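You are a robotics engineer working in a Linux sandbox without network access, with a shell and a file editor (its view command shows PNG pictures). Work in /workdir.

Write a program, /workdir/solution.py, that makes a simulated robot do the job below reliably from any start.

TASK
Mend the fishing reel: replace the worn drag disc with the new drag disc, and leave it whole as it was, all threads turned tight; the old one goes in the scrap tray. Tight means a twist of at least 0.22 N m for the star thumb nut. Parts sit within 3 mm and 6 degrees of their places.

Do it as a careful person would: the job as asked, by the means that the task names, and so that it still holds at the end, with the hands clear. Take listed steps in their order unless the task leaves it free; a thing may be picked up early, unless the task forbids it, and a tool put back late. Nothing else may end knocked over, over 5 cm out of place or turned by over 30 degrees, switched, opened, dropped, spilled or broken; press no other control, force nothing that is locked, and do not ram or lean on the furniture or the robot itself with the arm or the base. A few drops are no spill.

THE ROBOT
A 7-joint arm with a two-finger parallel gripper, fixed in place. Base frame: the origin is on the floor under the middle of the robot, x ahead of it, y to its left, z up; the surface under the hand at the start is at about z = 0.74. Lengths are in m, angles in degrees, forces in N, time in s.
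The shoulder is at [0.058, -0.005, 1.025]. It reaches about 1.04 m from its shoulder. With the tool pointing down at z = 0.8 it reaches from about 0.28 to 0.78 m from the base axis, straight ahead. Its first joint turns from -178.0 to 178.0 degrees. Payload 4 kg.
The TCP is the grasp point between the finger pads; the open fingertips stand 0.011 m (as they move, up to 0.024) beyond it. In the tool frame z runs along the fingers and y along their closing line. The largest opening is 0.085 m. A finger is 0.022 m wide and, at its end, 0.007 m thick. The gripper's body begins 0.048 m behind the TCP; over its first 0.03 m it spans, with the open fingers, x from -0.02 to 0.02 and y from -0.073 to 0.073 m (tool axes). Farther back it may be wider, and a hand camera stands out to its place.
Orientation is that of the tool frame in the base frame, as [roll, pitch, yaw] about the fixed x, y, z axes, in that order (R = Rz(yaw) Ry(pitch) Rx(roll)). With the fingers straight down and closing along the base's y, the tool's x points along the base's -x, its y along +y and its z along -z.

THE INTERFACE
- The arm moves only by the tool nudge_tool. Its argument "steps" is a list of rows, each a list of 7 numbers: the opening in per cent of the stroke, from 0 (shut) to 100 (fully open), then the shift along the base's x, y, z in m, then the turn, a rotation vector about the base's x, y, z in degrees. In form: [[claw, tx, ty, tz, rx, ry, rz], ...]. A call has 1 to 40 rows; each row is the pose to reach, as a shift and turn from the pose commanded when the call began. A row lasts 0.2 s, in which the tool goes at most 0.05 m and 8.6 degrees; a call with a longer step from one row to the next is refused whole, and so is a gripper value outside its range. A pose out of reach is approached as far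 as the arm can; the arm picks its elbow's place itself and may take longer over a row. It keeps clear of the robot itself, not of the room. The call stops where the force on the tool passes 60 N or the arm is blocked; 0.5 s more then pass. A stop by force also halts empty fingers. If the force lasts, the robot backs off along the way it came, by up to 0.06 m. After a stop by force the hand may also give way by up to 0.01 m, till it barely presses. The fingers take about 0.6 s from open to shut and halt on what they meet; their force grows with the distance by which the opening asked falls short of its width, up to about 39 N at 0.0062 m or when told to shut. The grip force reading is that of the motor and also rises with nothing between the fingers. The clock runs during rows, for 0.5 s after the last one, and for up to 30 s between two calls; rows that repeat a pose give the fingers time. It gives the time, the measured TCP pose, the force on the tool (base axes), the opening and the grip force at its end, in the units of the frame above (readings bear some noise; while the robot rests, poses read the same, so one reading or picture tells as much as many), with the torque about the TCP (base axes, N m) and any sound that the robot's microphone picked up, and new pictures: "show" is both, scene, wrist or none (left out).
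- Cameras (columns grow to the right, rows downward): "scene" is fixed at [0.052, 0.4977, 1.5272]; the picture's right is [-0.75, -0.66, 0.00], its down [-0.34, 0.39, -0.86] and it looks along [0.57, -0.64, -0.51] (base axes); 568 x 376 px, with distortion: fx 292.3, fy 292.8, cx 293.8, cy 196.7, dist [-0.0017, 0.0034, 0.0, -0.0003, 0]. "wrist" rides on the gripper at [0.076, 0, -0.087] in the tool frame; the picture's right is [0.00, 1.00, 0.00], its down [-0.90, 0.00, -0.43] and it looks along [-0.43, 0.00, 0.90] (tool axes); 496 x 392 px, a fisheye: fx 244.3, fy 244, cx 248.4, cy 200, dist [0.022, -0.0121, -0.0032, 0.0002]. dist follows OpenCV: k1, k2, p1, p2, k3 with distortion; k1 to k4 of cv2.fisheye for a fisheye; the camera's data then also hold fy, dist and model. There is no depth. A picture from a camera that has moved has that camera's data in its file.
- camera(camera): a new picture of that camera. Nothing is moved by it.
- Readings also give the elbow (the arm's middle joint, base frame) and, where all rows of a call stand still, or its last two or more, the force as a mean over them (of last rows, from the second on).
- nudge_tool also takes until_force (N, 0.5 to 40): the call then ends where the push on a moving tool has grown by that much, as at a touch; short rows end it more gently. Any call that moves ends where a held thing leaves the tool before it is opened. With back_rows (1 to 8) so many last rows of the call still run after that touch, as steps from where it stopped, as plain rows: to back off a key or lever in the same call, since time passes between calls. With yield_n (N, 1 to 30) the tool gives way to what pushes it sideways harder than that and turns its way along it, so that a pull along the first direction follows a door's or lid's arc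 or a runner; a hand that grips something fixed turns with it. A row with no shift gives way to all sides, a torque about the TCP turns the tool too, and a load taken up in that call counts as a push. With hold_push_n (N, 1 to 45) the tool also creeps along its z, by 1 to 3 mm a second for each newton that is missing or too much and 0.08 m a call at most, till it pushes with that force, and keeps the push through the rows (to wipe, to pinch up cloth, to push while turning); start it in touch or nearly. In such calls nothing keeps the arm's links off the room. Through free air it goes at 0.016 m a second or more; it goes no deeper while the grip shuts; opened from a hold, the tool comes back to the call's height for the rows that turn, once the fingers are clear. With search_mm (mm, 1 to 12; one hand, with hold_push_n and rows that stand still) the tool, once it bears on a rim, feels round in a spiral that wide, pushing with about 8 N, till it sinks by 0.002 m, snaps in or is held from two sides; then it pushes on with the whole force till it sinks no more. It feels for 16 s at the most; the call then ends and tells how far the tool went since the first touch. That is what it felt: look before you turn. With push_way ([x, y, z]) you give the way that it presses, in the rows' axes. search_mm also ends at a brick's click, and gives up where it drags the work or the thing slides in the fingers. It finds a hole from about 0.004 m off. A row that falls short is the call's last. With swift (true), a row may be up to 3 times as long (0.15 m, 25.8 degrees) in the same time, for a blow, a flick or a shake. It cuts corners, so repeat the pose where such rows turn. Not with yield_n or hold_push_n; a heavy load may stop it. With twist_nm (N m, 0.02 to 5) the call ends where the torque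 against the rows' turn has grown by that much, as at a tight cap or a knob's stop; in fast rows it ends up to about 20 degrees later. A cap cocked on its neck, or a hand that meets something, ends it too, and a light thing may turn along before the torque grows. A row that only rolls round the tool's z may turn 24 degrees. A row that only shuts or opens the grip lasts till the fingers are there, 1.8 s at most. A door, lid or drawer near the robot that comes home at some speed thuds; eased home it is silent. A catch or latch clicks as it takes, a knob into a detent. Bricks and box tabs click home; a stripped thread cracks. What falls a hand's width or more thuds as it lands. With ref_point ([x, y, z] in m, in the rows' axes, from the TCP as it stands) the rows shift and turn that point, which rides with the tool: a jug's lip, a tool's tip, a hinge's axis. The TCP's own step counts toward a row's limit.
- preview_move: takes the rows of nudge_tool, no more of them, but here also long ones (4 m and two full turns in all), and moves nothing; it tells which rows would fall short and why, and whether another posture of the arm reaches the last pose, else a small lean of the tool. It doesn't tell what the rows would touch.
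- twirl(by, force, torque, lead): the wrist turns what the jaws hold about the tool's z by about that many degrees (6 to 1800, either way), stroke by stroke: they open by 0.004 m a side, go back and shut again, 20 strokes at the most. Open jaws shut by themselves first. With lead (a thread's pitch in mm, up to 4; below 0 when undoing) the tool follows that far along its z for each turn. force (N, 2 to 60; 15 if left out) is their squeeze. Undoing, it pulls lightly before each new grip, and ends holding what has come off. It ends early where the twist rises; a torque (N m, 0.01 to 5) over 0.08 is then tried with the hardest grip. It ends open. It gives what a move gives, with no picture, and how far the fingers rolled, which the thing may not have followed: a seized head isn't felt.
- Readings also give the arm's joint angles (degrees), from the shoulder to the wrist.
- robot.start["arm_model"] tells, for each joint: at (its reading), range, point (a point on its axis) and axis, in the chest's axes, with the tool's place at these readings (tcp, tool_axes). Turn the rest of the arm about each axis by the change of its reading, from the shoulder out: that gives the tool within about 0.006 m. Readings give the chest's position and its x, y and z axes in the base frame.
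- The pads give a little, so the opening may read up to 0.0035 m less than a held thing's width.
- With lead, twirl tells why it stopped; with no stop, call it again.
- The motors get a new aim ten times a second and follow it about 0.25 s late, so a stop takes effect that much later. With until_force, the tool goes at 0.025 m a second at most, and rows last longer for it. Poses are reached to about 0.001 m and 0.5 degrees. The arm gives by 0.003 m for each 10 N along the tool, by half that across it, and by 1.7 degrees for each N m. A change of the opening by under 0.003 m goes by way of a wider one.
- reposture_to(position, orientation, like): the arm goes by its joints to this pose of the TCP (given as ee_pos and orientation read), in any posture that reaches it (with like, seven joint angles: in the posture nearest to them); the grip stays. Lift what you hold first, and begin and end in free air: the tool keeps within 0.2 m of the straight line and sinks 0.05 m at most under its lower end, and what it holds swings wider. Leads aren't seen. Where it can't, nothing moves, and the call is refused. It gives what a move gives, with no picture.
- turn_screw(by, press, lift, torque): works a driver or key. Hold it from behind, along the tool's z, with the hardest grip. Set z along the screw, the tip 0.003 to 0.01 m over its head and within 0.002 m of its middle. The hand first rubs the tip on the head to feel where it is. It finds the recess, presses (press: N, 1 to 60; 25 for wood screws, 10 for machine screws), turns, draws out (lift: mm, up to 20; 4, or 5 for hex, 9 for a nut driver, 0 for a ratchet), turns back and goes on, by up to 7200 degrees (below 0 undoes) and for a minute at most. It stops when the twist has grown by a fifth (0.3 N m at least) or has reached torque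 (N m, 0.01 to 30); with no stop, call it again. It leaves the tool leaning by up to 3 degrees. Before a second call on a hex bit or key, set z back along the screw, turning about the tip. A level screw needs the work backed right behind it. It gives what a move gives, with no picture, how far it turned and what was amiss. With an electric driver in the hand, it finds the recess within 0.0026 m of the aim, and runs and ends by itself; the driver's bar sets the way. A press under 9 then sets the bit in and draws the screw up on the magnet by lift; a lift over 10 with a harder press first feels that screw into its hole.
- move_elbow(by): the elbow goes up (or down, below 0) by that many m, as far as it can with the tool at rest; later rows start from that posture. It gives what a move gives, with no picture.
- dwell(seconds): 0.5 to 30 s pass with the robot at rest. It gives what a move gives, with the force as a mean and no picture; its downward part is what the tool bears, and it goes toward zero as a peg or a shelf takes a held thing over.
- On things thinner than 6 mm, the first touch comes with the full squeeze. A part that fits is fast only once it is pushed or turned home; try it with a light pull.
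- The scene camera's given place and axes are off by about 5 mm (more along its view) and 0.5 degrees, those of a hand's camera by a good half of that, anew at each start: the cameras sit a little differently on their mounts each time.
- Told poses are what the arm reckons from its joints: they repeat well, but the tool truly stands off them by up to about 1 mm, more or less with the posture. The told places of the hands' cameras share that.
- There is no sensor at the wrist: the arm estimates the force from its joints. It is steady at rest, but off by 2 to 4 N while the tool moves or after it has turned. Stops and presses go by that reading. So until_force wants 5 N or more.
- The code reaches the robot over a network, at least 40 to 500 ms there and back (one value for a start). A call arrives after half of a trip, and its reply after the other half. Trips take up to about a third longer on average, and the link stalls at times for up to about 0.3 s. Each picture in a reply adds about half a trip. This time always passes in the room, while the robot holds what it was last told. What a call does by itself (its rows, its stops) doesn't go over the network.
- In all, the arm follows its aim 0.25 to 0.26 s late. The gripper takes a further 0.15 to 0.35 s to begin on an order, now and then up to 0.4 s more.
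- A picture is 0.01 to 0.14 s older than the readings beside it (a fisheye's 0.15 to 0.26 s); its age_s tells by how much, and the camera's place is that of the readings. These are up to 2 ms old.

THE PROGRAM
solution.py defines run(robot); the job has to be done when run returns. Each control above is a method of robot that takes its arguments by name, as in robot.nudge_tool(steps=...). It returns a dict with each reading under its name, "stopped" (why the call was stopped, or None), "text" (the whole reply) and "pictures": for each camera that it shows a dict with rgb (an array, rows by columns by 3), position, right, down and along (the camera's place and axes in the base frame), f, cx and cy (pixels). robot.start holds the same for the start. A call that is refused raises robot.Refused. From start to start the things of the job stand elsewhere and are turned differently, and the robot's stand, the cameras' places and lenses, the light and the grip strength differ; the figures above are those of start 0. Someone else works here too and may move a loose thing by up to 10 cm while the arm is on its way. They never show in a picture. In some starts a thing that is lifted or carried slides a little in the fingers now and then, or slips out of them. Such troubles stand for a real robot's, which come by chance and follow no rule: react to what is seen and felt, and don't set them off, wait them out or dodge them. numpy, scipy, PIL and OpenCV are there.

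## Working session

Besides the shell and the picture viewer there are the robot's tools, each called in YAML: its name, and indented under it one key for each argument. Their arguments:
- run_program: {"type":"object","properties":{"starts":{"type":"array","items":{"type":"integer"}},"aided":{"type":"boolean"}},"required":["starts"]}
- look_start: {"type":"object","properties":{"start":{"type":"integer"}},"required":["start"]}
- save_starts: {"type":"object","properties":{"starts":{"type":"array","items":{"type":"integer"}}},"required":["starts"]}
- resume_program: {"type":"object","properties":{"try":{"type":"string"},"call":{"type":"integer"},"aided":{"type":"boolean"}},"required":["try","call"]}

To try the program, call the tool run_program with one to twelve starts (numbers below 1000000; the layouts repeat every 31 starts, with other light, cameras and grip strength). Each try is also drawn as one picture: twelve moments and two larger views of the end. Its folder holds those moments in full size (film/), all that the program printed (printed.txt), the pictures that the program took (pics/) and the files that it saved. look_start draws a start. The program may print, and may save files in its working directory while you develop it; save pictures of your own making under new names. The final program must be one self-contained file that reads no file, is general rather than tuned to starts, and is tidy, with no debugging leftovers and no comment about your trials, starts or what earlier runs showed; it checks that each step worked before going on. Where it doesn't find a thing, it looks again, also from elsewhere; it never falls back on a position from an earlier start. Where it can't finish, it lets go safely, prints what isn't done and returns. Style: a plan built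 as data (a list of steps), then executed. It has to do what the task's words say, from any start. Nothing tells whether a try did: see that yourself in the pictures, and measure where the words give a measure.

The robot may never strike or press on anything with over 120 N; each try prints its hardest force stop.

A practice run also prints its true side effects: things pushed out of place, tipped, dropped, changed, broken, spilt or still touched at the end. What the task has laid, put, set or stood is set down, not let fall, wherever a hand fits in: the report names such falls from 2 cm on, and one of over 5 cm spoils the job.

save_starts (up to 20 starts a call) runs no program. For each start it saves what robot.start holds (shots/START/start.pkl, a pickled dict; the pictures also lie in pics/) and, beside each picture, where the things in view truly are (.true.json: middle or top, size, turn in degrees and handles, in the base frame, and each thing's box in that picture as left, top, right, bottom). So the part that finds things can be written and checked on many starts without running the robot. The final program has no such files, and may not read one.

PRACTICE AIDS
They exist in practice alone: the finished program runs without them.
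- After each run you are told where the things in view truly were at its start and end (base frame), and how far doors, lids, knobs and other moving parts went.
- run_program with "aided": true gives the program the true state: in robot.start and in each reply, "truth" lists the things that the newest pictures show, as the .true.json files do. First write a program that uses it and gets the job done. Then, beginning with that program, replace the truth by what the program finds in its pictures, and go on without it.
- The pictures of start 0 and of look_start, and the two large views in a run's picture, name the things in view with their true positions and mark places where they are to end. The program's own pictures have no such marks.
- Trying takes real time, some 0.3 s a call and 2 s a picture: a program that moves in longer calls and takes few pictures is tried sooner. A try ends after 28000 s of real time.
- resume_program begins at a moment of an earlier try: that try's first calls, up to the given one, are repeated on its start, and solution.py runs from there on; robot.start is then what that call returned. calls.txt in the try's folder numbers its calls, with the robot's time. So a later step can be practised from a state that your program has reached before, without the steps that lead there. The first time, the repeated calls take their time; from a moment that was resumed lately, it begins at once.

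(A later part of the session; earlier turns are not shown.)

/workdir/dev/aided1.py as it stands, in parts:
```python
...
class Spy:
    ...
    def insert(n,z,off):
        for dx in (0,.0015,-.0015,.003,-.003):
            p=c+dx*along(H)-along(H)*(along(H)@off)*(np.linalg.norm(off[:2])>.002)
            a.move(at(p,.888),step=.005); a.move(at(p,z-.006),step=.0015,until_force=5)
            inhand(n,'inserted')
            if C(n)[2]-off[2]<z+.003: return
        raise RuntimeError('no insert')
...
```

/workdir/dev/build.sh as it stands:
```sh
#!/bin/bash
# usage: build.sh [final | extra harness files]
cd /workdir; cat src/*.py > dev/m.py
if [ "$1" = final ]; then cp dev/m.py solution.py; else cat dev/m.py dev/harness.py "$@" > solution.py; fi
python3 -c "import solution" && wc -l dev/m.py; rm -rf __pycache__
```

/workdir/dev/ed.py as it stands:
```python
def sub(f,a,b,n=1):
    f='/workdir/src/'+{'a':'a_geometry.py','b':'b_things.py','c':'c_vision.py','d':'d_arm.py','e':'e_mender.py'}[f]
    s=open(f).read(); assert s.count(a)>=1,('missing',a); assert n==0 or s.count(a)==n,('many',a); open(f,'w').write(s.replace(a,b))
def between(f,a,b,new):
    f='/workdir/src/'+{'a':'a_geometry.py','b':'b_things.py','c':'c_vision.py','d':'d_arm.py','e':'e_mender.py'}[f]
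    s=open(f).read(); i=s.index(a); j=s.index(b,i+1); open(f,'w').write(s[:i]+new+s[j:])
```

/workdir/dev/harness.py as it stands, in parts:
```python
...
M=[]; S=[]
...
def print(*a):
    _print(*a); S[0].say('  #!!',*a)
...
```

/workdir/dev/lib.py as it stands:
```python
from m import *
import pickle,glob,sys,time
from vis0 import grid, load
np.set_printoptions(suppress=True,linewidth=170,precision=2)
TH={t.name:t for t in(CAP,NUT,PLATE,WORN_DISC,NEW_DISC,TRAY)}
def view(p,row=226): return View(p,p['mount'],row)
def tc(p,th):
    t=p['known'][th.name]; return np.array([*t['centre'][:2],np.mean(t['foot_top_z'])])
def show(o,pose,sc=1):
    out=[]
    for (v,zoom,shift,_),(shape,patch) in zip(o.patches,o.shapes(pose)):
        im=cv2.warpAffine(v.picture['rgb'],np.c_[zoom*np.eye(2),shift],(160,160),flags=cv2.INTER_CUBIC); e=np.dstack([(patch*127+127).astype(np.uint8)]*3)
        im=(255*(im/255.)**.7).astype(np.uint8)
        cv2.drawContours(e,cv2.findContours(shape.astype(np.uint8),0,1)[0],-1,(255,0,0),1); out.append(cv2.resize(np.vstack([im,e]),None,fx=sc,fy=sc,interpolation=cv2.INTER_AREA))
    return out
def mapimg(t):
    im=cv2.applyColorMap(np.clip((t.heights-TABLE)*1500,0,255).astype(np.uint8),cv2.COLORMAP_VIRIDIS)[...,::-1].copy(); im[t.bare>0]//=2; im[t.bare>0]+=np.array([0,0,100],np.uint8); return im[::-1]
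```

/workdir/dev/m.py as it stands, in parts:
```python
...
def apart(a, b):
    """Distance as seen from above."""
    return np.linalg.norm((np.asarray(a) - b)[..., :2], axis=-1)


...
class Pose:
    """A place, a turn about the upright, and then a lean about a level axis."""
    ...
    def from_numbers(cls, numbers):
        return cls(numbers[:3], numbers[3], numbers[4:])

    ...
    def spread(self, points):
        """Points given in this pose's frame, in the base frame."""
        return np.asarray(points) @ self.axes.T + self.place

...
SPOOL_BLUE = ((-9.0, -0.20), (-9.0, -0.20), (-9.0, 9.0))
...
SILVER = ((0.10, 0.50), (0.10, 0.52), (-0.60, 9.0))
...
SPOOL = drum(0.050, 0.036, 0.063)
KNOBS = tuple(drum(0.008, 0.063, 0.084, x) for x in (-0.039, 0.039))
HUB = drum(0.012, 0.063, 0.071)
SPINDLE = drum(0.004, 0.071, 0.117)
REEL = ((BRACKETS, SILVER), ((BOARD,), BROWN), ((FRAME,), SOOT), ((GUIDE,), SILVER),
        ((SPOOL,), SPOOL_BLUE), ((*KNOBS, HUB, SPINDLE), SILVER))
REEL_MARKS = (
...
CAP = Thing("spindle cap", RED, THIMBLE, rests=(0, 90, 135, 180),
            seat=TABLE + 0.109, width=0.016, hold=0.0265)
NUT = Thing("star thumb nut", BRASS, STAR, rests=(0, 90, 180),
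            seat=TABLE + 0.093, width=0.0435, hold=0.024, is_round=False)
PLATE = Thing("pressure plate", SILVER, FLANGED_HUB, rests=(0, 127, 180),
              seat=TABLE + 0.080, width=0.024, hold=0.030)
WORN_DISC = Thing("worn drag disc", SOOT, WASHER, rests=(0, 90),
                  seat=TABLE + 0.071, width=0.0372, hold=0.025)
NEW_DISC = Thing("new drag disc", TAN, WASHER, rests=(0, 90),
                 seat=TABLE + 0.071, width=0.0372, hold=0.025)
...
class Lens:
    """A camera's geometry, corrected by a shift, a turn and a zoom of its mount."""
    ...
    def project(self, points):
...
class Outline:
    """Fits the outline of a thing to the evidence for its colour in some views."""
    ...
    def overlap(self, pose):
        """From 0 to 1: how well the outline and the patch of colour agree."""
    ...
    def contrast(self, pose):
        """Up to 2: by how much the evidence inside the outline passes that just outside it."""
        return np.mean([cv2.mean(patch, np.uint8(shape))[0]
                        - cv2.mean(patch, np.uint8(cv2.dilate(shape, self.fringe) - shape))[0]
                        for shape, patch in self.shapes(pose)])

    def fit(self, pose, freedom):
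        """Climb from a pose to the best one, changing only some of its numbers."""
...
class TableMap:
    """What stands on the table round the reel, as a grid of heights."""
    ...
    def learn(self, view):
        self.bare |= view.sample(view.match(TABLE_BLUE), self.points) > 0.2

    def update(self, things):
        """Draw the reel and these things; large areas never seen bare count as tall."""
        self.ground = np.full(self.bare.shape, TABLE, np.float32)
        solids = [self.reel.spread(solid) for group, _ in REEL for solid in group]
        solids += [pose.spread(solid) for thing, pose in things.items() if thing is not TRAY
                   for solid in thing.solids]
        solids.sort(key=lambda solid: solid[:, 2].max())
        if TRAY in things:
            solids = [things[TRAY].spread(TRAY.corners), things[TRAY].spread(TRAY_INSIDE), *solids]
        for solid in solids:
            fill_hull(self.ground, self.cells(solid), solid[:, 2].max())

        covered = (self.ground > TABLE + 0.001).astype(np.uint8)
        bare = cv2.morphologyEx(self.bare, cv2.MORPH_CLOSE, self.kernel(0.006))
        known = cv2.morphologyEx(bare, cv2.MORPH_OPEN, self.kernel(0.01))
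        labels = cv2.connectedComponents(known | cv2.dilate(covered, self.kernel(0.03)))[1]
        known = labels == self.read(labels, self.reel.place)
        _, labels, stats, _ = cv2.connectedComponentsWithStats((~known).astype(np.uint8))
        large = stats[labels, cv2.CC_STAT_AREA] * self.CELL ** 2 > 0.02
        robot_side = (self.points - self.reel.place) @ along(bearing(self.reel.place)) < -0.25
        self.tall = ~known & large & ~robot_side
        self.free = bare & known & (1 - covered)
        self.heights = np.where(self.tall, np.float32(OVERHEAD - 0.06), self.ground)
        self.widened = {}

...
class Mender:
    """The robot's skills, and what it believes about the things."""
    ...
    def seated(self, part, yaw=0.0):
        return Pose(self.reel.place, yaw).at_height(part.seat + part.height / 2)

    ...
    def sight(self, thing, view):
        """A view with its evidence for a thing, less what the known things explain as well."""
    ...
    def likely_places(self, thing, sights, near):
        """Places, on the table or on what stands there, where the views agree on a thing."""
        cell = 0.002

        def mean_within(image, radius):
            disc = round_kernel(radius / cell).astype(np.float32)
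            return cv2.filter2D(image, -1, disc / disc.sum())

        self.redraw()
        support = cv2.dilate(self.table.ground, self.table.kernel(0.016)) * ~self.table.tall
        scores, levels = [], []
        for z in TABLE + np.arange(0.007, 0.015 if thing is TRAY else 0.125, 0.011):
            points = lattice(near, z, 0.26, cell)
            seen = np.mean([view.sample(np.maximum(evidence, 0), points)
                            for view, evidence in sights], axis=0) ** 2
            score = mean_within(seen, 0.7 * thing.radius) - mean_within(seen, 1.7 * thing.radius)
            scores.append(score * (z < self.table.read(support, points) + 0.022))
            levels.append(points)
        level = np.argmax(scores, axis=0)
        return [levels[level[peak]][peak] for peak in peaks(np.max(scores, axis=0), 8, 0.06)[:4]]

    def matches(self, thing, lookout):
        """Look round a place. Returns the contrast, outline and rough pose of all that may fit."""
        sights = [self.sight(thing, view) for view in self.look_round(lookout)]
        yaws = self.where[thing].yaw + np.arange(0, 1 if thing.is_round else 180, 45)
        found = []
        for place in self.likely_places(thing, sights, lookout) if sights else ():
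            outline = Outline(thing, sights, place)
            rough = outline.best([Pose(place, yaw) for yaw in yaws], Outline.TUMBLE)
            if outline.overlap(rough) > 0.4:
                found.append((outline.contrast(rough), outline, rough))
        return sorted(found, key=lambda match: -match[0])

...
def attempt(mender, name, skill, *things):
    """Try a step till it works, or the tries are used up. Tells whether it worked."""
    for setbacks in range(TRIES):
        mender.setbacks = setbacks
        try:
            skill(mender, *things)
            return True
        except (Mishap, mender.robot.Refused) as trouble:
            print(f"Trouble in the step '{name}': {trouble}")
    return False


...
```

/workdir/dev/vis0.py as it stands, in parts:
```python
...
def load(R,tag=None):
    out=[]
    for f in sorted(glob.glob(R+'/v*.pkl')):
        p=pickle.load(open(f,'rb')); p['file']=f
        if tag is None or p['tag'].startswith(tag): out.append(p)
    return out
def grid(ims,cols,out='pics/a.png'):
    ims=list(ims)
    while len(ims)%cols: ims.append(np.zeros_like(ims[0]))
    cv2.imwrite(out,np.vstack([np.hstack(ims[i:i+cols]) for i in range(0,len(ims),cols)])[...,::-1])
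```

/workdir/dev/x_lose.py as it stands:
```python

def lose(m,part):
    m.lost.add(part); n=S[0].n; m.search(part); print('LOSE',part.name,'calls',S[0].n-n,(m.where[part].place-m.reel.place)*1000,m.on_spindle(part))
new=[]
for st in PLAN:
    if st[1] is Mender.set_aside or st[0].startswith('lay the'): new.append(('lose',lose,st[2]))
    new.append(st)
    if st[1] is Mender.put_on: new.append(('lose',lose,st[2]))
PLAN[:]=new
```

```bash
cd /workdir; for r in runs/026*; do echo == $r; grep -n -m8 -A1 "overlap pressure" $r/log.txt | cut -c1-120 | grep -v "^--"; grep -B8 -m1 "overlap pressure" $r/log.txt | grep PIC; done; cat dev/t29.py | head -40
```

```text
== runs/026_start1
315:     overlap pressure plate 0.65 [599.51 564.5  772.  ] 2
316-     contrast 0.43
317:     overlap pressure plate 0.58 [741.64 440.12 770.17] 41
318-     contrast 0.32
319:     overlap pressure plate 0.56 [708.14 462.25 789.5 ] 37
320-     contrast 0.24
321:     overlap pressure plate 0.62 [683.01 491.5  751.  ] 55
322-     contrast 0.51
329:     overlap pressure plate 0.43 [593.67 284.71 759.83] 56
330-     contrast 0.35
337:     overlap pressure plate 0.64 [ 703.78 -178.41  800.  ] 50
338-     contrast 0.15
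339:     overlap pressure plate 0.69 [ 758.16 -160.41  805.5 ] 45
340-     contrast 0.11
341:     overlap pressure plate 0.68 [839.16 -43.91 799.  ] 45
342-     contrast 0.21
217 PIC lose>search>follow_leads>matches>look_round>look_from
219 PIC lose>search>follow_leads>matches>look_round>look_from
221 PIC lose>search>follow_leads>matches>look_round>look_from
== runs/026_start16
306:     overlap pressure plate 0.63 [720.8  431.53 762.  ] 27
307-     contrast 0.56
308:     overlap pressure plate 0.61 [703.8  454.78 761.  ] 36
309-     contrast 0.47
310:     overlap pressure plate 0.49 [519.17 406.91 826.17] 37
311-     contrast 0.73
312:     overlap pressure plate 0.68 [723.92 430.28 758.  ] 43
313-     contrast 0.67
314:     overlap pressure plate 0.49 [519.17 406.91 826.17] 37
315-224 look_from>travel [0.4127, 0.1862, 0.9502] [-180.0, 0.0, 45.3] F [3.1, -2.5, 4.0] T 0.02 g 0.0851 j 26 18 -3 103 
321:     overlap pressure plate 0.48 [413.64  13.44 806.  ] 41
322-     contrast 0.16
323:     overlap pressure plate 0.35 [221.52 195.69 792.83] 21
324-230 look_from>travel [0.6687, -0.0669, 0.9495] [-180.0, 0.0, 45.3] F [4.2, -3.5, 3.9] T 0.06 g 0.0851 j -6 46 2 54 -
330:     overlap pressure plate 0.68 [867.35 -85.34 797.17] 48
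331-     contrast 0.15
219 PIC lose>search>follow_leads>matches>look_round>look_from
221 PIC lose>search>follow_leads>matches>look_round>look_from
223 PIC lose>search>follow_leads>matches>look_round>look_from
== runs/026_start18
319:     overlap pressure plate 0.46 [ 552.57 -137.64  816.  ] 93
320-     contrast 0.59
321:     overlap pressure plate 0.46 [ 552.57 -137.64  816.  ] 93
322-226 look_from>travel [0.3242, -0.2102, 0.9501] [-179.9, 0.0, -0.1] F [0.4, 1.2, -0.7] T 0.01 g 0.0852 j -85 20 -59 1
328:     overlap pressure plate 0.41 [ 449.57 -283.73  737.  ] 66
329-     contrast 0.62
330:     overlap pressure plate 0.45 [ 455.32 -266.98  744.  ] 68
331-     contrast 0.63
338:     overlap pressure plate 0.69 [ 396.81 -726.35  798.  ] 42
339-     contrast 0.18
340:     overlap pressure plate 0.65 [ 423.56 -730.1   789.  ] 42
341-     contrast 0.21
342:     overlap pressure plate 0.7 [ 258.56 -734.73  783.  ] 43
343-     contrast 0.28
344:     overlap pressure plate 0.67 [ 269.56 -726.98  795.  ] 47
345-     contrast 0.25
221 PIC lose>search>follow_leads>matches>look_round>look_from
223 PIC lose>search>follow_leads>matches>look_round>look_from
225 PIC lose>search>follow_leads>matches>look_round>look_from
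== runs/026_start2
306:     overlap pressure plate 0.64 [719.68 431.43 782.  ] 20
307-     contrast 0.41
308:     overlap pressure plate 0.62 [846.56 325.43 782.17] 40
309-     contrast 0.37
310:     overlap pressure plate 0.53 [763.43 392.43 791.  ] 24
311-     contrast 0.21
312:     overlap pressure plate 0.51 [648.68 499.31 767.  ] 24
313-     contrast 0.18
320:     overlap pressure plate 0.47 [176.83 228.53 778.  ] 42
321-     contrast 0.16
322:     overlap pressure plate 0.48 [484.83 -64.85 799.  ] 34
323-     contrast 0.17
330:     overlap pressure plate 0.69 [ 933.17 -154.13  800.  ] 47
331-     contrast 0.19
332:     overlap pressure plate 0.7 [ 799.42 -300.63  789.  ] 46
333-     contrast 0.24
217 PIC lose>search>follow_leads>matches>look_round>look_from
219 PIC lose>search>follow_leads>matches>look_round>look_from
221 PIC lose>search>follow_leads>matches>look_round>look_from
== runs/026_start5
279:     overlap pressure plate 0.42 [552.89 436.81 818.  ] 82
280-     contrast 0.56
281:     overlap pressure plate 0.42 [552.89 436.81 818.  ] 82
282-196 look_from>travel [0.4482, 0.2216, 0.9503] [179.9, 0.0, 45.0] F [0.2, -1.9, -1.3] T 0.05 g 0.0851 j 34 24 6 95 -3
294:     overlap pressure plate 0.61 [ 775.4 -203.   768. ] 51
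295-     contrast 0.33
296:     overlap pressure plate 0.61 [ 854.9  -189.63  764.  ] 43
297-     contrast 0.23
298:     overlap pressure plate 0.58 [ 812.9  -169.25  814.5 ] 38
299-     contrast 0.18
300:     overlap pressure plate 0.6 [ 844.4 -155.5  781. ] 45
301-     contrast -0.03
308:     overlap pressure plate 0.69 [186.84 720.29 757.  ] 59
309-     contrast 0.5
310:     overlap pressure plate 0.68 [220.96 693.67 752.  ] 36
311-     contrast 0.42
191 PIC lose>search>follow_leads>matches>look_round>look_from
193 PIC lose>search>follow_leads>matches>look_round>look_from
195 PIC lose>search>follow_leads>matches>look_round>look_from
== runs/026_start6
324:     overlap pressure plate 0.7 [784.18 351.17 756.5 ] 39
325-     contrast 0.8
326:     overlap pressure plate 0.76 [732.43 433.67 778.  ] 41
327-     contrast 0.71
328:     overlap pressure plate 0.7 [755.31 405.3  767.83] 37
329-     contrast 0.47
330:     overlap pressure plate 0.59 [669.68 568.17 767.  ] 20
331-     contrast 0.36
339:     overlap pressure plate 0.65 [773.31 359.3  772.5 ] 47
340-     contrast 0.77
341:     overlap pressure plate 0.65 [799.93 324.42 769.  ] 41
342-     contrast 0.79
343:     overlap pressure plate 0.72 [820.56 323.92 798.5 ] 56
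344-     contrast 0.84
345:     overlap pressure plate 0.7 [797.68 317.92 770.  ] 56
346-     contrast 0.86
218 PIC lose>search>follow_leads>matches>look_round>look_from
220 PIC lose>search>follow_leads>matches>look_round>look_from
222 PIC lose>search>follow_leads>matches>look_round>look_from
from lib import *
ims=[]
for R in ('runs/022_start0',):
    for p in load(R):
        t=p['known'].get(NEW_DISC.name)
        if not t or p.get('model')!='fisheye': continue
        c=tc(p,NEW_DISC); v=view(p); px=v.project(c)
        if np.linalg.norm(v.eye-c)<.21 and 30<px[1]<215 and abs(px[0]-248)<150 and c[2]<.76:
            im=cv2.getRectSubPix(p['rgb'],(64,64),tuple(map(float,px))); im=cv2.resize(im,None,fx=3.5,fy=3.5,interpolation=cv2.INTER_CUBIC)
            cv2.putText(im,str(t['tilt']),(3,18),0,.6,(255,255,255),2); ims.append(im)
print(t); grid(ims[:24],6)
```

```bash
cd /workdir; grep -n "def load" -A8 dev/vis0.py; cat > dev/t30.py <<'EOF'
from lib import *
ims=[]
for R,ns in (('026_start1',(217,219,221)),('026_start16',(219,221,223)),('026_start6',(218,220,222))):
    for n in ns:
        p=pickle.load(open(f'runs/{R}/v{n:04d}.pkl','rb')); ims.append(p['rgb'])
grid(ims,3)
EOF
python3 dev/t30.py
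```

```text
20:def load(R,tag=None):
21-    out=[]
22-    for f in sorted(glob.glob(R+'/v*.pkl')):
23-        p=pickle.load(open(f,'rb')); p['file']=f
24-        if tag is None or p['tag'].startswith(tag): out.append(p)
25-    return out
26-def grid(ims,cols,out='pics/a.png'):
27-    ims=list(ims)
28-    while len(ims)%cols: ims.append(np.zeros_like(ims[0]))
```

View /workdir/pics/a.png

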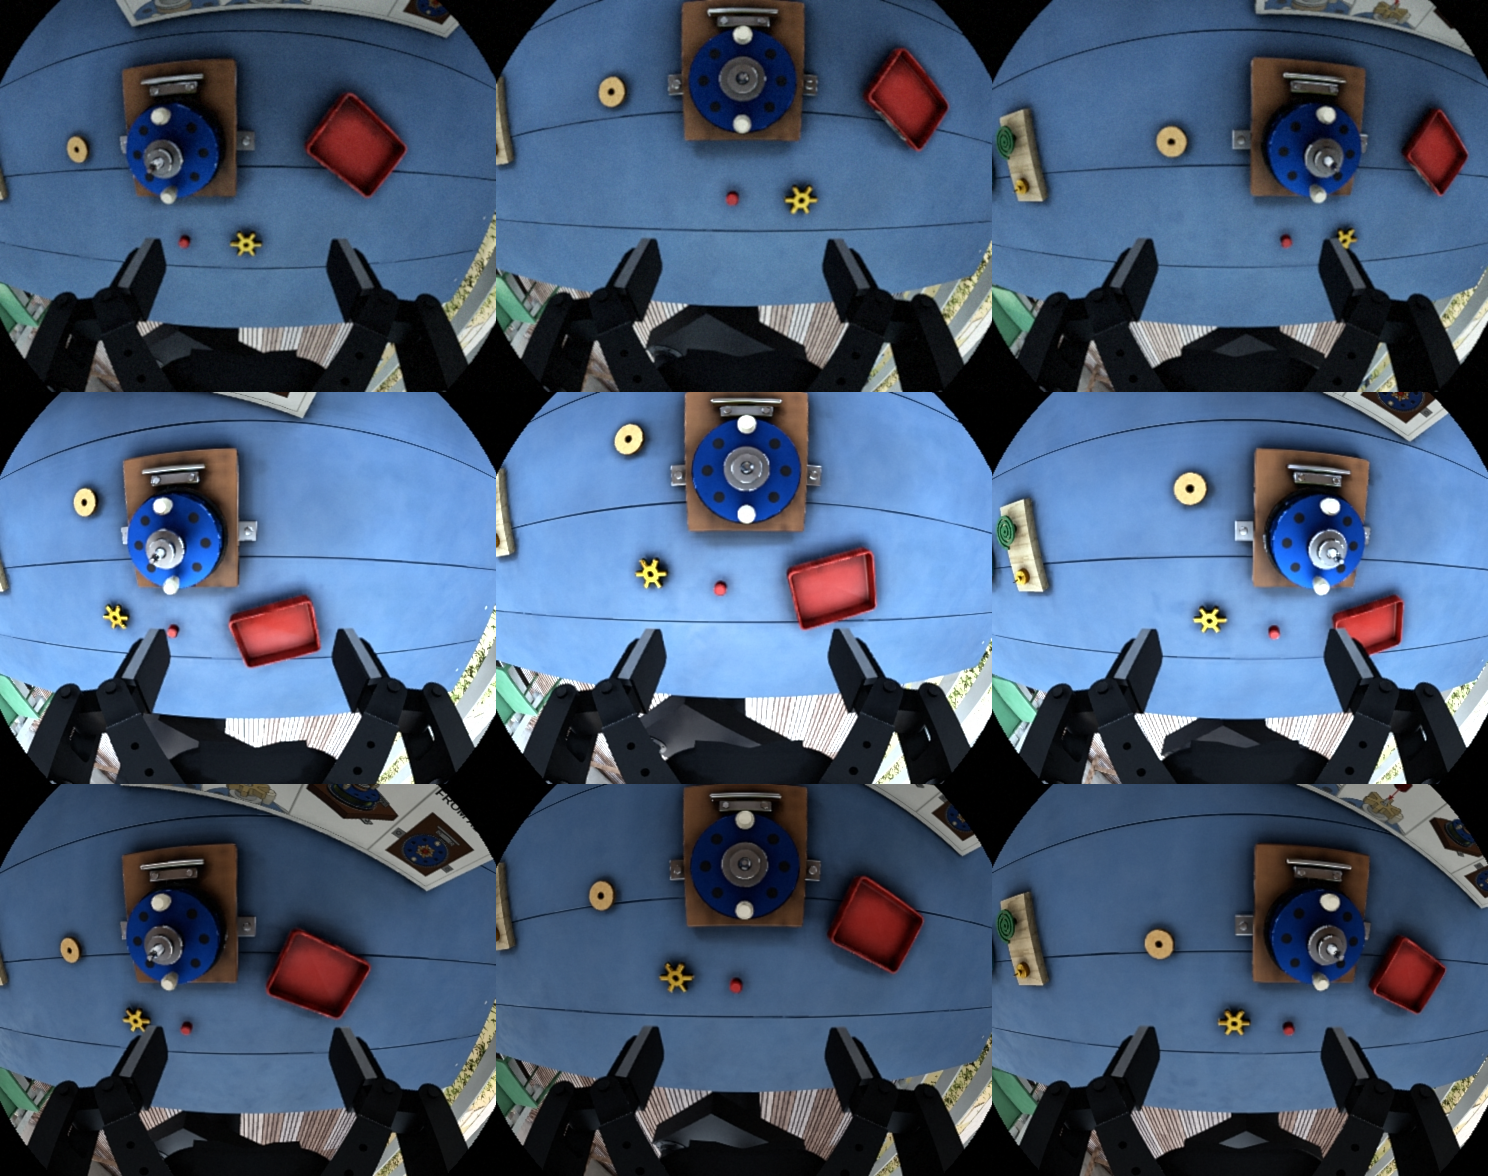

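```bash
cd /workdir; cat >> dev/lib.py <<'EOF'
def offline(p,things):
    m=Mender.__new__(Mender); m.reel=Pose.from_numbers(p['reel']); m.table=TableMap(m.reel); m.held=None; m.lost=set(); m.mount=p['mount']; m.fallen=set()
    m.where={th:Pose(tc(p,th),p['known'][th.name]['yaw']) for th in things if th.name in p['known']}
    return m
EOF
cat > dev/t30.py <<'EOF'
from lib import *
import m as M
base=M.REEL[:-1]
NONE=((8,9),(8,9),(8,9))
for name,R_ in (('old',M.REEL),('split',base+(((HUB,),SILVER),((*KNOBS,SPINDLE),SILVER))),('nospindle',base+(((HUB,),SILVER),(KNOBS,SILVER),((SPINDLE,),NONE)))):
  M.REEL=R_; ims=[]
  for R,ns in (('026_start1',(217,219,221)),('026_start16',(219,221,223)),('026_start6',(218,220,222)),('026_start2',(217,219,221)),('026_start5',(191,193,195)),('026_start18',(221,223,225))):
    ps=[pickle.load(open(f'runs/{R}/v{n:04d}.pkl','rb')) for n in ns]
    m=offline(ps[0],TH.values()); m.lost.add(PLATE)
    vs=[view(p) for p in ps]
    for v in vs: m.table.learn(v)
    m.look_round=lambda place:vs
    sights=[m.sight(PLATE,v) for v in vs]; o=Outline(PLATE,sights,m.seated(PLATE).place); s=m.seated(PLATE)
    print(name,R,'seated',round(o.overlap(s),2),round(o.contrast(s),2),[(round(float(c),2),round(float(o.overlap(r)),2),((r.place-s.place)*1000).round()) for c,o,r in m.matches(PLATE,s.place) if apart(r.place,s.place)<.03])
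    ims+=show(o,s)
  grid(ims,9,f'pics/{name}.png')
EOF
python3 dev/t30.py
```

```text
old 026_start1 seated 0.34 0.87 []
old 026_start16 seated 0.5 0.93 [(0.77, 0.49, array([-3., -3., -0.]))]
old 026_start6 seated 0.37 0.88 []
old 026_start2 seated 0.39 0.88 []
old 026_start5 seated 0.43 0.89 [(0.58, 0.43, array([-5., -8., -8.]))]
old 026_start18 seated 0.39 0.88 [(0.6, 0.46, array([ -8.,  -7., -10.]))]
split 026_start1 seated 0.65 1.07 [(0.97, 0.68, array([-3., -2., -2.]))]
split 026_start16 seated 0.77 1.2 [(1.1, 0.77, array([-2., -2., -1.]))]
split 026_start6 seated 0.7 1.08 []
split 026_start2 seated 0.67 1.06 [(0.86, 0.67, array([-4., -2., -1.]))]
split 026_start5 seated 0.76 1.13 [(1.1, 0.76, array([-0., -1., -0.]))]
split 026_start18 seated 0.72 1.1 [(0.92, 0.71, array([-0., -1., -6.]))]
nospindle 026_start1 seated 0.81 1.29 [(1.3, 0.83, array([ 0.,  0., -1.]))]
nospindle 026_start16 seated 0.9 1.44 [(1.4, 0.91, array([-2., -2.,  1.]))]
nospindle 026_start6 seated 0.85 1.3 [(1.3, 0.86, array([-1.,  0.,  0.]))]
nospindle 026_start2 seated 0.83 1.28 [(1.29, 0.84, array([0., 0., 0.]))]
nospindle 026_start5 seated 0.89 1.36 [(1.37, 0.89, array([0., 0., 1.]))]
nospindle 026_start18 seated 0.87 1.34 [(1.35, 0.88, array([ 0.,  0., -0.]))]
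```

View /workdir/pics/nospindle.png

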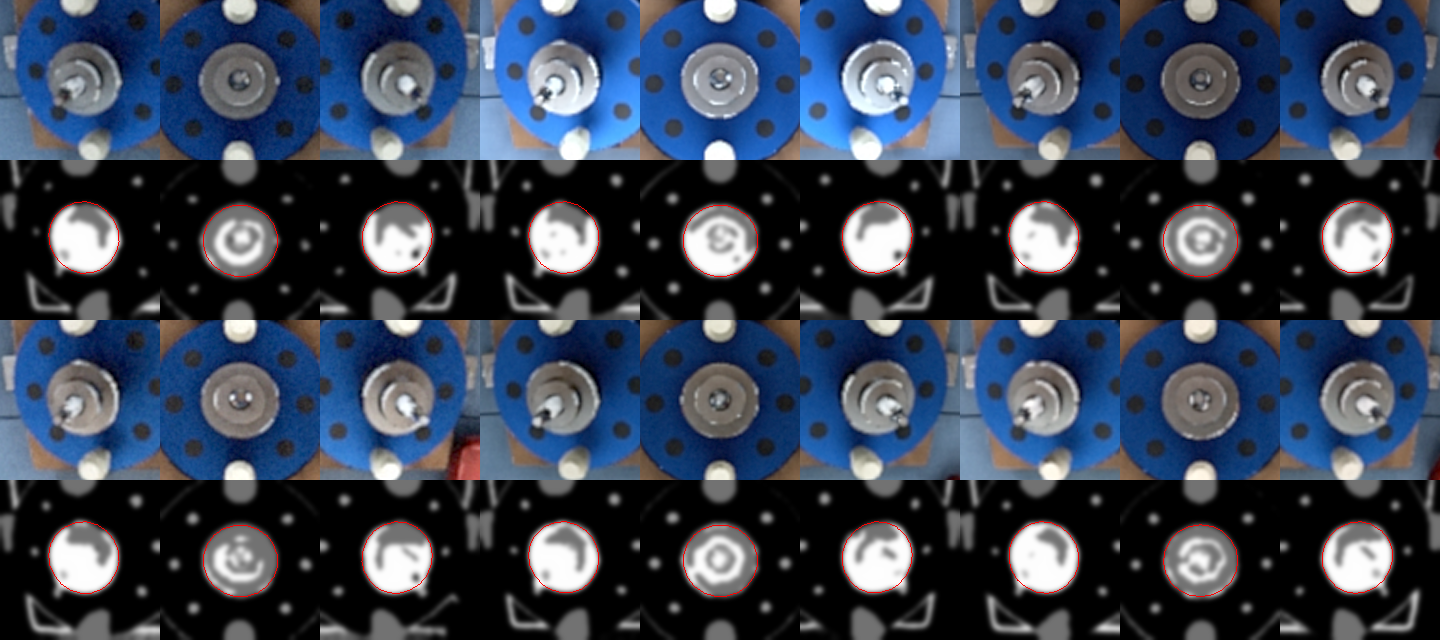

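```bash
cd /workdir; python3 - <<'EOF'
import sys; sys.path.insert(0,'dev')
from ed import *
sub('b','''        ((SPOOL,), SPOOL_BLUE), ((*KNOBS, HUB, SPINDLE), SILVER))''','''        ((SPOOL,), SPOOL_BLUE), (KNOBS, SILVER), ((HUB,), SILVER))''')
sub('d','''        solids = [self.reel.spread(solid) for group, _ in REEL for solid in group]
''','''        solids = [self.reel.spread(SPINDLE)]
        solids += [self.reel.spread(solid) for group, _ in REEL for solid in group]
''')
EOF
dev/build.sh dev/x_lose.py
cat > dev/t31.py <<'EOF'
from lib import *
from collections import defaultdict
res=defaultdict(list)
for R in sorted(glob.glob('runs/02[0-3]_*')):
    k=0
    for p in load(R):
        if p.get('model')!='fisheye' or p['reel'] is None or 'measure' in p['tag'] or 'find_reel' in p['tag'] or not p['truth']: continue
        if not all(t.name in p['known'] for t in TH.values()): continue
        v=Lens(p,p['mount']); c=np.array([*p['reel'][:2],.826]); px=v.project(c)
        if not(np.linalg.norm(v.eye-c)<.26 and 40<px[1]<190 and abs(px[0]-248)<120): continue
        k+=1
        if k%2 and 'check_seated' not in p['tag']: continue
        m=offline(p,TH.values()); v=view(p)
        on=[t for t in (WORN_DISC,NEW_DISC,PLATE,NUT,CAP) if apart(m.where[t].place,c)<.004 and abs(m.where[t].place[2]-m.seated(t).place[2])<.002]
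        nxt={None:(WORN_DISC,NEW_DISC,PLATE),WORN_DISC:(PLATE,),NEW_DISC:(PLATE,),PLATE:(NUT,),NUT:(CAP,),CAP:()}[on[-1] if on else None]
        for t in (*on[-1:],*nxt):
            if t not in on and apart(m.where[t].place,c)<.03: continue
            s=m.seated(t,m.where[t].yaw); o=Outline(t,[m.sight(t,v)],s.place); s2=o.fit(s,Outline.SLIDE)
            res[t.name,'present' if t in on else 'absent over '+(on[-1].name if on else 'hub')].append((o.overlap(s2),o.contrast(s2),1000*apart(s2.place,s.place)))
for k,r in sorted(res.items()):
    r=np.array(r); print(k,len(r),'overlap',np.percentile(r[:,0],(0,5,50,95,100)),'contrast',np.percentile(r[:,1],(0,5,50,95,100)),'d',np.percentile(r[:,2],(50,95,100)))
EOF
time python3 dev/t31.py
```

```text
1488 dev/m.py
('new drag disc', 'absent over hub') 26 overlap [0. 0. 0. 0. 0.] contrast [0.   0.   0.   0.04 0.04] d [61.55 75.84 87.  ]
('new drag disc', 'present') 7 overlap [0.91 0.91 0.92 0.93 0.93] contrast [1.47 1.47 1.51 1.52 1.53] d [0.73 0.97 1.01]
('pressure plate', 'absent over hub') 26 overlap [0.   0.   0.   0.08 0.3 ] contrast [-0.03 -0.    0.    0.25  0.39] d [61.7  70.92 74.52]
('pressure plate', 'absent over new drag disc') 7 overlap [0.03 0.04 0.06 0.68 0.95] contrast [-0.    0.03  0.1   1.    1.37] d [ 7.65 31.36 38.02]
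('pressure plate', 'absent over worn drag disc') 1 overlap [0.88 0.88 0.88 0.88 0.88] contrast [1.18 1.18 1.18 1.18 1.18] d [36.66 36.66 36.66]
('pressure plate', 'present') 33 overlap [0.   0.   0.92 1.   1.  ] contrast [0.07 0.09 1.39 1.59 1.61] d [0.76 1.41 1.68]
('spindle cap', 'absent over star thumb nut') 85 overlap [0. 0. 0. 0. 0.] contrast [-0.01 -0.    0.    0.04  0.07] d [36.62 57.31 70.04]
('spindle cap', 'present') 37 overlap [0.76 0.79 0.84 0.9  0.95] contrast [1.41 1.44 1.5  1.57 1.61] d [1.06 1.7  2.12]
('star thumb nut', 'absent over pressure plate') 24 overlap [0. 0. 0. 0. 0.] contrast [-0.   -0.    0.    0.01  0.01] d [ 4.44 94.76 97.67]
('star thumb nut', 'present') 94 overlap [0.52 0.66 0.74 0.83 0.84] contrast [0.94 1.16 1.31 1.43 1.46] d [0.84 1.74 1.98]
('worn drag disc', 'absent over hub') 26 overlap [0.   0.   0.   0.04 0.92] contrast [-0.04  0.    0.01  0.06  0.86] d [61.55 84.34 91.83]
('worn drag disc', 'present') 5 overlap [0.81 0.82 0.86 0.89 0.89] contrast [1.34 1.34 1.38 1.4  1.41] d [0.84 1.04 1.08]
real	1m6.978s
user	1m1.859s
sys	0m1.428s
```

```bash
cd /workdir; python3 - <<'EOF'
import sys; sys.path.insert(0,'dev')
from ed import *
sub('e','''            if outline.overlap(rough) > 0.4:
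''','''            if outline.overlap(rough) > 0.4 and apart(rough.place, self.reel.place) < 0.5:
''')
sub('e','8, 0.06)[:4]]','8, 0.06)[:6]]')
sub('e','except (Mishap, mender.robot.Refused) as trouble:','except Exception as trouble:')
EOF
cat >> dev/harness.py <<'EOF'
_print2=print
def print(*a):
    _print2(*a); e=sys.exc_info()[1]
    if e is not None and not isinstance(e,Mishap): _print2(traceback.format_exc())
EOF
sed -i 's/^PLAN\[:\]=new/PLAN[:]=new; TRIES=3/' dev/x_lose.py
dev/build.sh dev/x_lose.py; grep -h -A1 "PIC.*\(sight_nut\|tighten_nut>check_seated\)>confirm" runs/02[0-6]*/log.txt | grep overlap | awk '{print $5}' | sort -n | head -5 | xargs
```

```text
1488 dev/m.py
0.69 0.71 0.72 0.72 0.74
```

run_program:
  starts: [1,2,5,6,16,18]
  aided: true

```text
start 1: the program ran to its end; ended at 924 s after 449 calls; force stops 0; side effects: none; picture: runs/027_start1/film.png
truly, at the start (base frame, m): reel spool middle [0.488, 0.445, 0.799], turned -45.0 degrees; new drag disc middle [0.373, 0.561, 0.744], turned -2.0 degrees; pressure plate middle [0.488, 0.445, 0.826], turned -45.0 degrees; star thumb nut middle [0.488, 0.445, 0.839], turned -45.0 degrees; spindle cap middle [0.488, 0.445, 0.856], turned -45.0 degrees; worn drag disc middle [0.488, 0.445, 0.815], turned -45.0 degrees; reel scrap top [0.642, 0.291, 0.744], turned -78.0 degrees
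truly, at the end (base frame, m): reel spool middle [0.488, 0.445, 0.799], turned -45.0 degrees; new drag disc middle [0.488, 0.446, 0.815], turned -2.0 degrees; pressure plate middle [0.488, 0.446, 0.826], turned -45.0 degrees; star thumb nut middle [0.488, 0.445, 0.839], turned -58.0 degrees; spindle cap middle [0.488, 0.445, 0.856], turned -45.0 degrees; worn drag disc middle [0.643, 0.291, 0.748], turned -60.0 degrees; reel scrap top [0.642, 0.291, 0.744], turned -78.0 degrees; scrap tray middle [0.642, 0.291, 0.751], turned -78.0 degrees; reel leaflet middle [0.774, 0.529, 0.873], turned -42.0 degrees
LOSE spindle cap calls 15 [  0.    0.  116.5] True
LOSE star thumb nut calls 7 [ 0.  0. 99.] True
LOSE pressure plate calls 7 [ 0.   0.  86.5] True
LOSE worn drag disc calls 7 [ 0.   0.  75.5] True
LOSE new drag disc calls 7 [ 0.   0.  75.5] True
LOSE pressure plate calls 7 [ 0.   0.  86.5] True
TWIST [0.47, 0.63, 0.35] 0.68 0.71 0.0443 0.833 True
The reel is mended, and the worn disc lies in the scrap tray.
cpu 32 calls 449 clock 923.6

start 2: the program ran to its end; ended at 890 s after 450 calls; force stops 0; side effects: none; picture: runs/027_start2/film.png
truly, at the start (base frame, m): reel spool middle [0.594, 0.34, 0.799], turned -45.0 degrees; new drag disc middle [0.537, 0.486, 0.744], turned -51.0 degrees; pressure plate middle [0.594, 0.34, 0.826], turned -45.0 degrees; star thumb nut middle [0.594, 0.34, 0.839], turned -45.0 degrees; spindle cap middle [0.594, 0.34, 0.856], turned -45.0 degrees; worn drag disc middle [0.594, 0.34, 0.815], turned -45.0 degrees; reel scrap top [0.626, 0.179, 0.744], turned -43.0 degrees
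truly, at the end (base frame, m): reel spool middle [0.594, 0.34, 0.799], turned -45.0 degrees; new drag disc middle [0.594, 0.34, 0.815], turned -51.0 degrees; pressure plate middle [0.594, 0.34, 0.826], turned -45.0 degrees; star thumb nut middle [0.594, 0.34, 0.839], turned -115.0 degrees; spindle cap middle [0.594, 0.34, 0.856], turned -46.0 degrees; worn drag disc middle [0.627, 0.18, 0.748], turned -45.0 degrees; reel scrap top [0.626, 0.179, 0.744], turned -43.0 degrees; scrap tray middle [0.626, 0.179, 0.751], turned -43.0 degrees
LOSE spindle cap calls 15 [  0.    0.  116.5] True
LOSE star thumb nut calls 7 [ 0.  0. 99.] True
LOSE pressure plate calls 7 [ 0.   0.  86.5] True
LOSE worn drag disc calls 7 [ 0.   0.  75.5] True
LOSE new drag disc calls 7 [ 0.   0.  75.5] True
LOSE pressure plate calls 7 [ 0.   0.  86.5] True
TWIST [0.54, 0.64, 0.78] 0.68 0.65 0.0436 0.833 True
The reel is mended, and the worn disc lies in the scrap tray.
cpu 32 calls 450 clock 890.3

start 5: the program ran to its end; ended at 823 s after 430 calls; force stops 0; side effects: none; picture: runs/027_start5/film.png
truly, at the start (base frame, m): reel spool middle [0.558, 0.446, 0.799], turned -45.0 degrees; new drag disc middle [0.332, 0.456, 0.744], turned 139.0 degrees; pressure plate middle [0.558, 0.446, 0.826], turned -45.0 degrees; star thumb nut middle [0.558, 0.446, 0.839], turned -45.0 degrees; spindle cap middle [0.558, 0.446, 0.856], turned -45.0 degrees; worn drag disc middle [0.558, 0.446, 0.815], turned -45.0 degrees; reel scrap top [0.554, 0.249, 0.744], turned -66.0 degrees
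truly, at the end (base frame, m): reel spool middle [0.559, 0.445, 0.799], turned -45.0 degrees; new drag disc middle [0.559, 0.446, 0.815], turned 140.0 degrees; pressure plate middle [0.559, 0.446, 0.826], turned -46.0 degrees; star thumb nut middle [0.558, 0.446, 0.839], turned -163.0 degrees; spindle cap middle [0.558, 0.446, 0.856], turned -45.0 degrees; worn drag disc middle [0.555, 0.251, 0.748], turned -45.0 degrees; reel scrap top [0.554, 0.249, 0.744], turned -66.0 degrees; scrap tray middle [0.554, 0.249, 0.751], turned -66.0 degrees
LOSE spindle cap calls 13 [  0.    0.  116.5] True
LOSE star thumb nut calls 7 [ 0.  0. 99.] True
LOSE pressure plate calls 7 [ 0.   0.  86.5] True
LOSE worn drag disc calls 7 [ 0.   0.  75.5] True
LOSE new drag disc calls 7 [ 0.   0.  75.5] True
LOSE pressure plate calls 7 [ 0.   0.  86.5] True
TWIST [0.39, 0.6, 0.46] 0.45 0.59 0.0433 0.833 True
The reel is mended, and the worn disc lies in the scrap tray.
cpu 28 calls 430 clock 822.7

start 6: the program ran to its end; ended at 1002 s after 450 calls; force stops 0; side effects: none; picture: runs/027_start6/film.png
truly, at the start (base frame, m): reel spool middle [0.523, 0.481, 0.799], turned -45.0 degrees; new drag disc middle [0.378, 0.596, 0.744], turned -16.0 degrees; pressure plate middle [0.523, 0.481, 0.826], turned -45.0 degrees; star thumb nut middle [0.523, 0.481, 0.839], turned -45.0 degrees; spindle cap middle [0.523, 0.481, 0.856], turned -45.0 degrees; worn drag disc middle [0.523, 0.481, 0.815], turned -45.0 degrees; reel scrap top [0.6, 0.318, 0.744], turned -67.0 degrees; scrap tray middle [0.6, 0.318, 0.751], turned -67.0 degrees
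truly, at the end (base frame, m): reel spool middle [0.523, 0.481, 0.799], turned -45.0 degrees; new drag disc middle [0.523, 0.482, 0.815], turned -16.0 degrees; pressure plate middle [0.523, 0.482, 0.826], turned -44.0 degrees; star thumb nut middle [0.523, 0.481, 0.839], turned -105.0 degrees; spindle cap middle [0.523, 0.481, 0.856], turned -46.0 degrees; worn drag disc middle [0.602, 0.319, 0.748], turned -45.0 degrees; reel scrap top [0.6, 0.318, 0.744], turned -67.0 degrees; scrap tray middle [0.6, 0.318, 0.751], turned -67.0 degrees; reel leaflet middle [0.787, 0.531, 0.873], turned -63.0 degrees
LOSE spindle cap calls 15 [  0.    0.  116.5] True
LOSE star thumb nut calls 7 [ 0.  0. 99.] True
LOSE pressure plate calls 7 [ 0.   0.  86.5] True
LOSE worn drag disc calls 7 [ 0.   0.  75.5] True
LOSE new drag disc calls 7 [ 0.   0.  75.5] True
LOSE pressure plate calls 7 [ 0.   0.  86.5] True
TWIST [0.49, 0.54, 0.51] 0.43 0.41 0.0432 0.833 True
The reel is mended, and the worn disc lies in the scrap tray.
cpu 32 calls 450 clock 1001.9

start 16: the program ran to its end; ended at 875 s after 452 calls; force stops 0; side effects: none; picture: runs/027_start16/film.png
truly, at the start (base frame, m): reel spool middle [0.523, 0.41, 0.799], turned -45.0 degrees; new drag disc middle [0.461, 0.546, 0.744], turned -34.0 degrees; pressure plate middle [0.523, 0.41, 0.826], turned -45.0 degrees; star thumb nut middle [0.523, 0.41, 0.839], turned -45.0 degrees; spindle cap middle [0.523, 0.41, 0.856], turned -45.0 degrees; worn drag disc middle [0.523, 0.41, 0.815], turned -45.0 degrees; reel scrap top [0.505, 0.225, 0.744], turned -28.0 degrees
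truly, at the end (base frame, m): reel spool middle [0.523, 0.41, 0.799], turned -45.0 degrees; new drag disc middle [0.523, 0.411, 0.815], turned -34.0 degrees; pressure plate middle [0.523, 0.411, 0.826], turned -45.0 degrees; star thumb nut middle [0.523, 0.41, 0.839], turned -52.0 degrees; spindle cap middle [0.523, 0.41, 0.856], turned -45.0 degrees; worn drag disc middle [0.507, 0.227, 0.748], turned -45.0 degrees; reel scrap top [0.505, 0.225, 0.744], turned -28.0 degrees; scrap tray middle [0.505, 0.225, 0.751], turned -28.0 degrees
LOSE spindle cap calls 15 [  0.    0.  116.5] True
LOSE star thumb nut calls 7 [ 0.  0. 99.] True
LOSE pressure plate calls 7 [ 0.   0.  86.5] True
LOSE worn drag disc calls 7 [ 0.   0.  75.5] True
LOSE new drag disc calls 7 [ 0.   0.  75.5] True
LOSE pressure plate calls 7 [ 0.   0.  86.5] True
TWIST [0.59, 0.62, 0.71] 0.71 0.71 0.0435 0.833 True
The reel is mended, and the worn disc lies in the scrap tray.
cpu 31 calls 452 clock 874.9

start 18: the program ran to its end; ended at 882 s after 484 calls; force stops 0; side effects: none; picture: runs/027_start18/film.png
truly, at the start (base frame, m): reel spool middle [0.56, -0.13, 0.799], turned -90.0 degrees; new drag disc middle [0.635, -0.019, 0.744], turned 33.0 degrees; pressure plate middle [0.56, -0.13, 0.826], turned -90.0 degrees; star thumb nut middle [0.56, -0.13, 0.839], turned -90.0 degrees; spindle cap middle [0.56, -0.13, 0.856], turned -90.0 degrees; worn drag disc middle [0.56, -0.13, 0.815], turned -90.0 degrees; reel scrap top [0.487, -0.291, 0.744], turned -118.0 degrees; coil pin middle [0.515, 0.305, 0.768], turned -90.0 degrees; mosquito coil middle [0.595, 0.305, 0.778], turned -90.0 degrees; coil rest middle [0.56, 0.305, 0.761], turned -90.0 degrees
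truly, at the end (base frame, m): reel spool middle [0.56, -0.13, 0.799], turned -90.0 degrees; new drag disc middle [0.56, -0.13, 0.815], turned -29.0 degrees; pressure plate middle [0.561, -0.131, 0.826], turned -90.0 degrees; star thumb nut middle [0.56, -0.13, 0.839], turned -38.0 degrees; spindle cap middle [0.56, -0.13, 0.856], turned -90.0 degrees; worn drag disc middle [0.489, -0.29, 0.748], turned -90.0 degrees; reel scrap top [0.487, -0.291, 0.744], turned -118.0 degrees; scrap tray middle [0.487, -0.291, 0.751], turned -118.0 degrees
LOSE spindle cap calls 15 [  0.    0.  116.5] True
LOSE star thumb nut calls 7 [ 0.  0. 99.] True
LOSE pressure plate calls 7 [ 0.   0.  86.5] True
LOSE worn drag disc calls 7 [ 0.   0.  75.5] True
LOSE new drag disc calls 7 [ 0.   0.  75.5] True
LOSE pressure plate calls 7 [ 0.   0.  86.5] True
Trouble in the step 'put the star thumb nut back and turn it tight': the fingers missed the star thumb nut
TWIST [0.49, 0.58, 0.72] 0.65 0.94 0.0435 0.833 True
The reel is mended, and the worn disc lies in the scrap tray.
cpu 37 calls 484 clock 882.5
```

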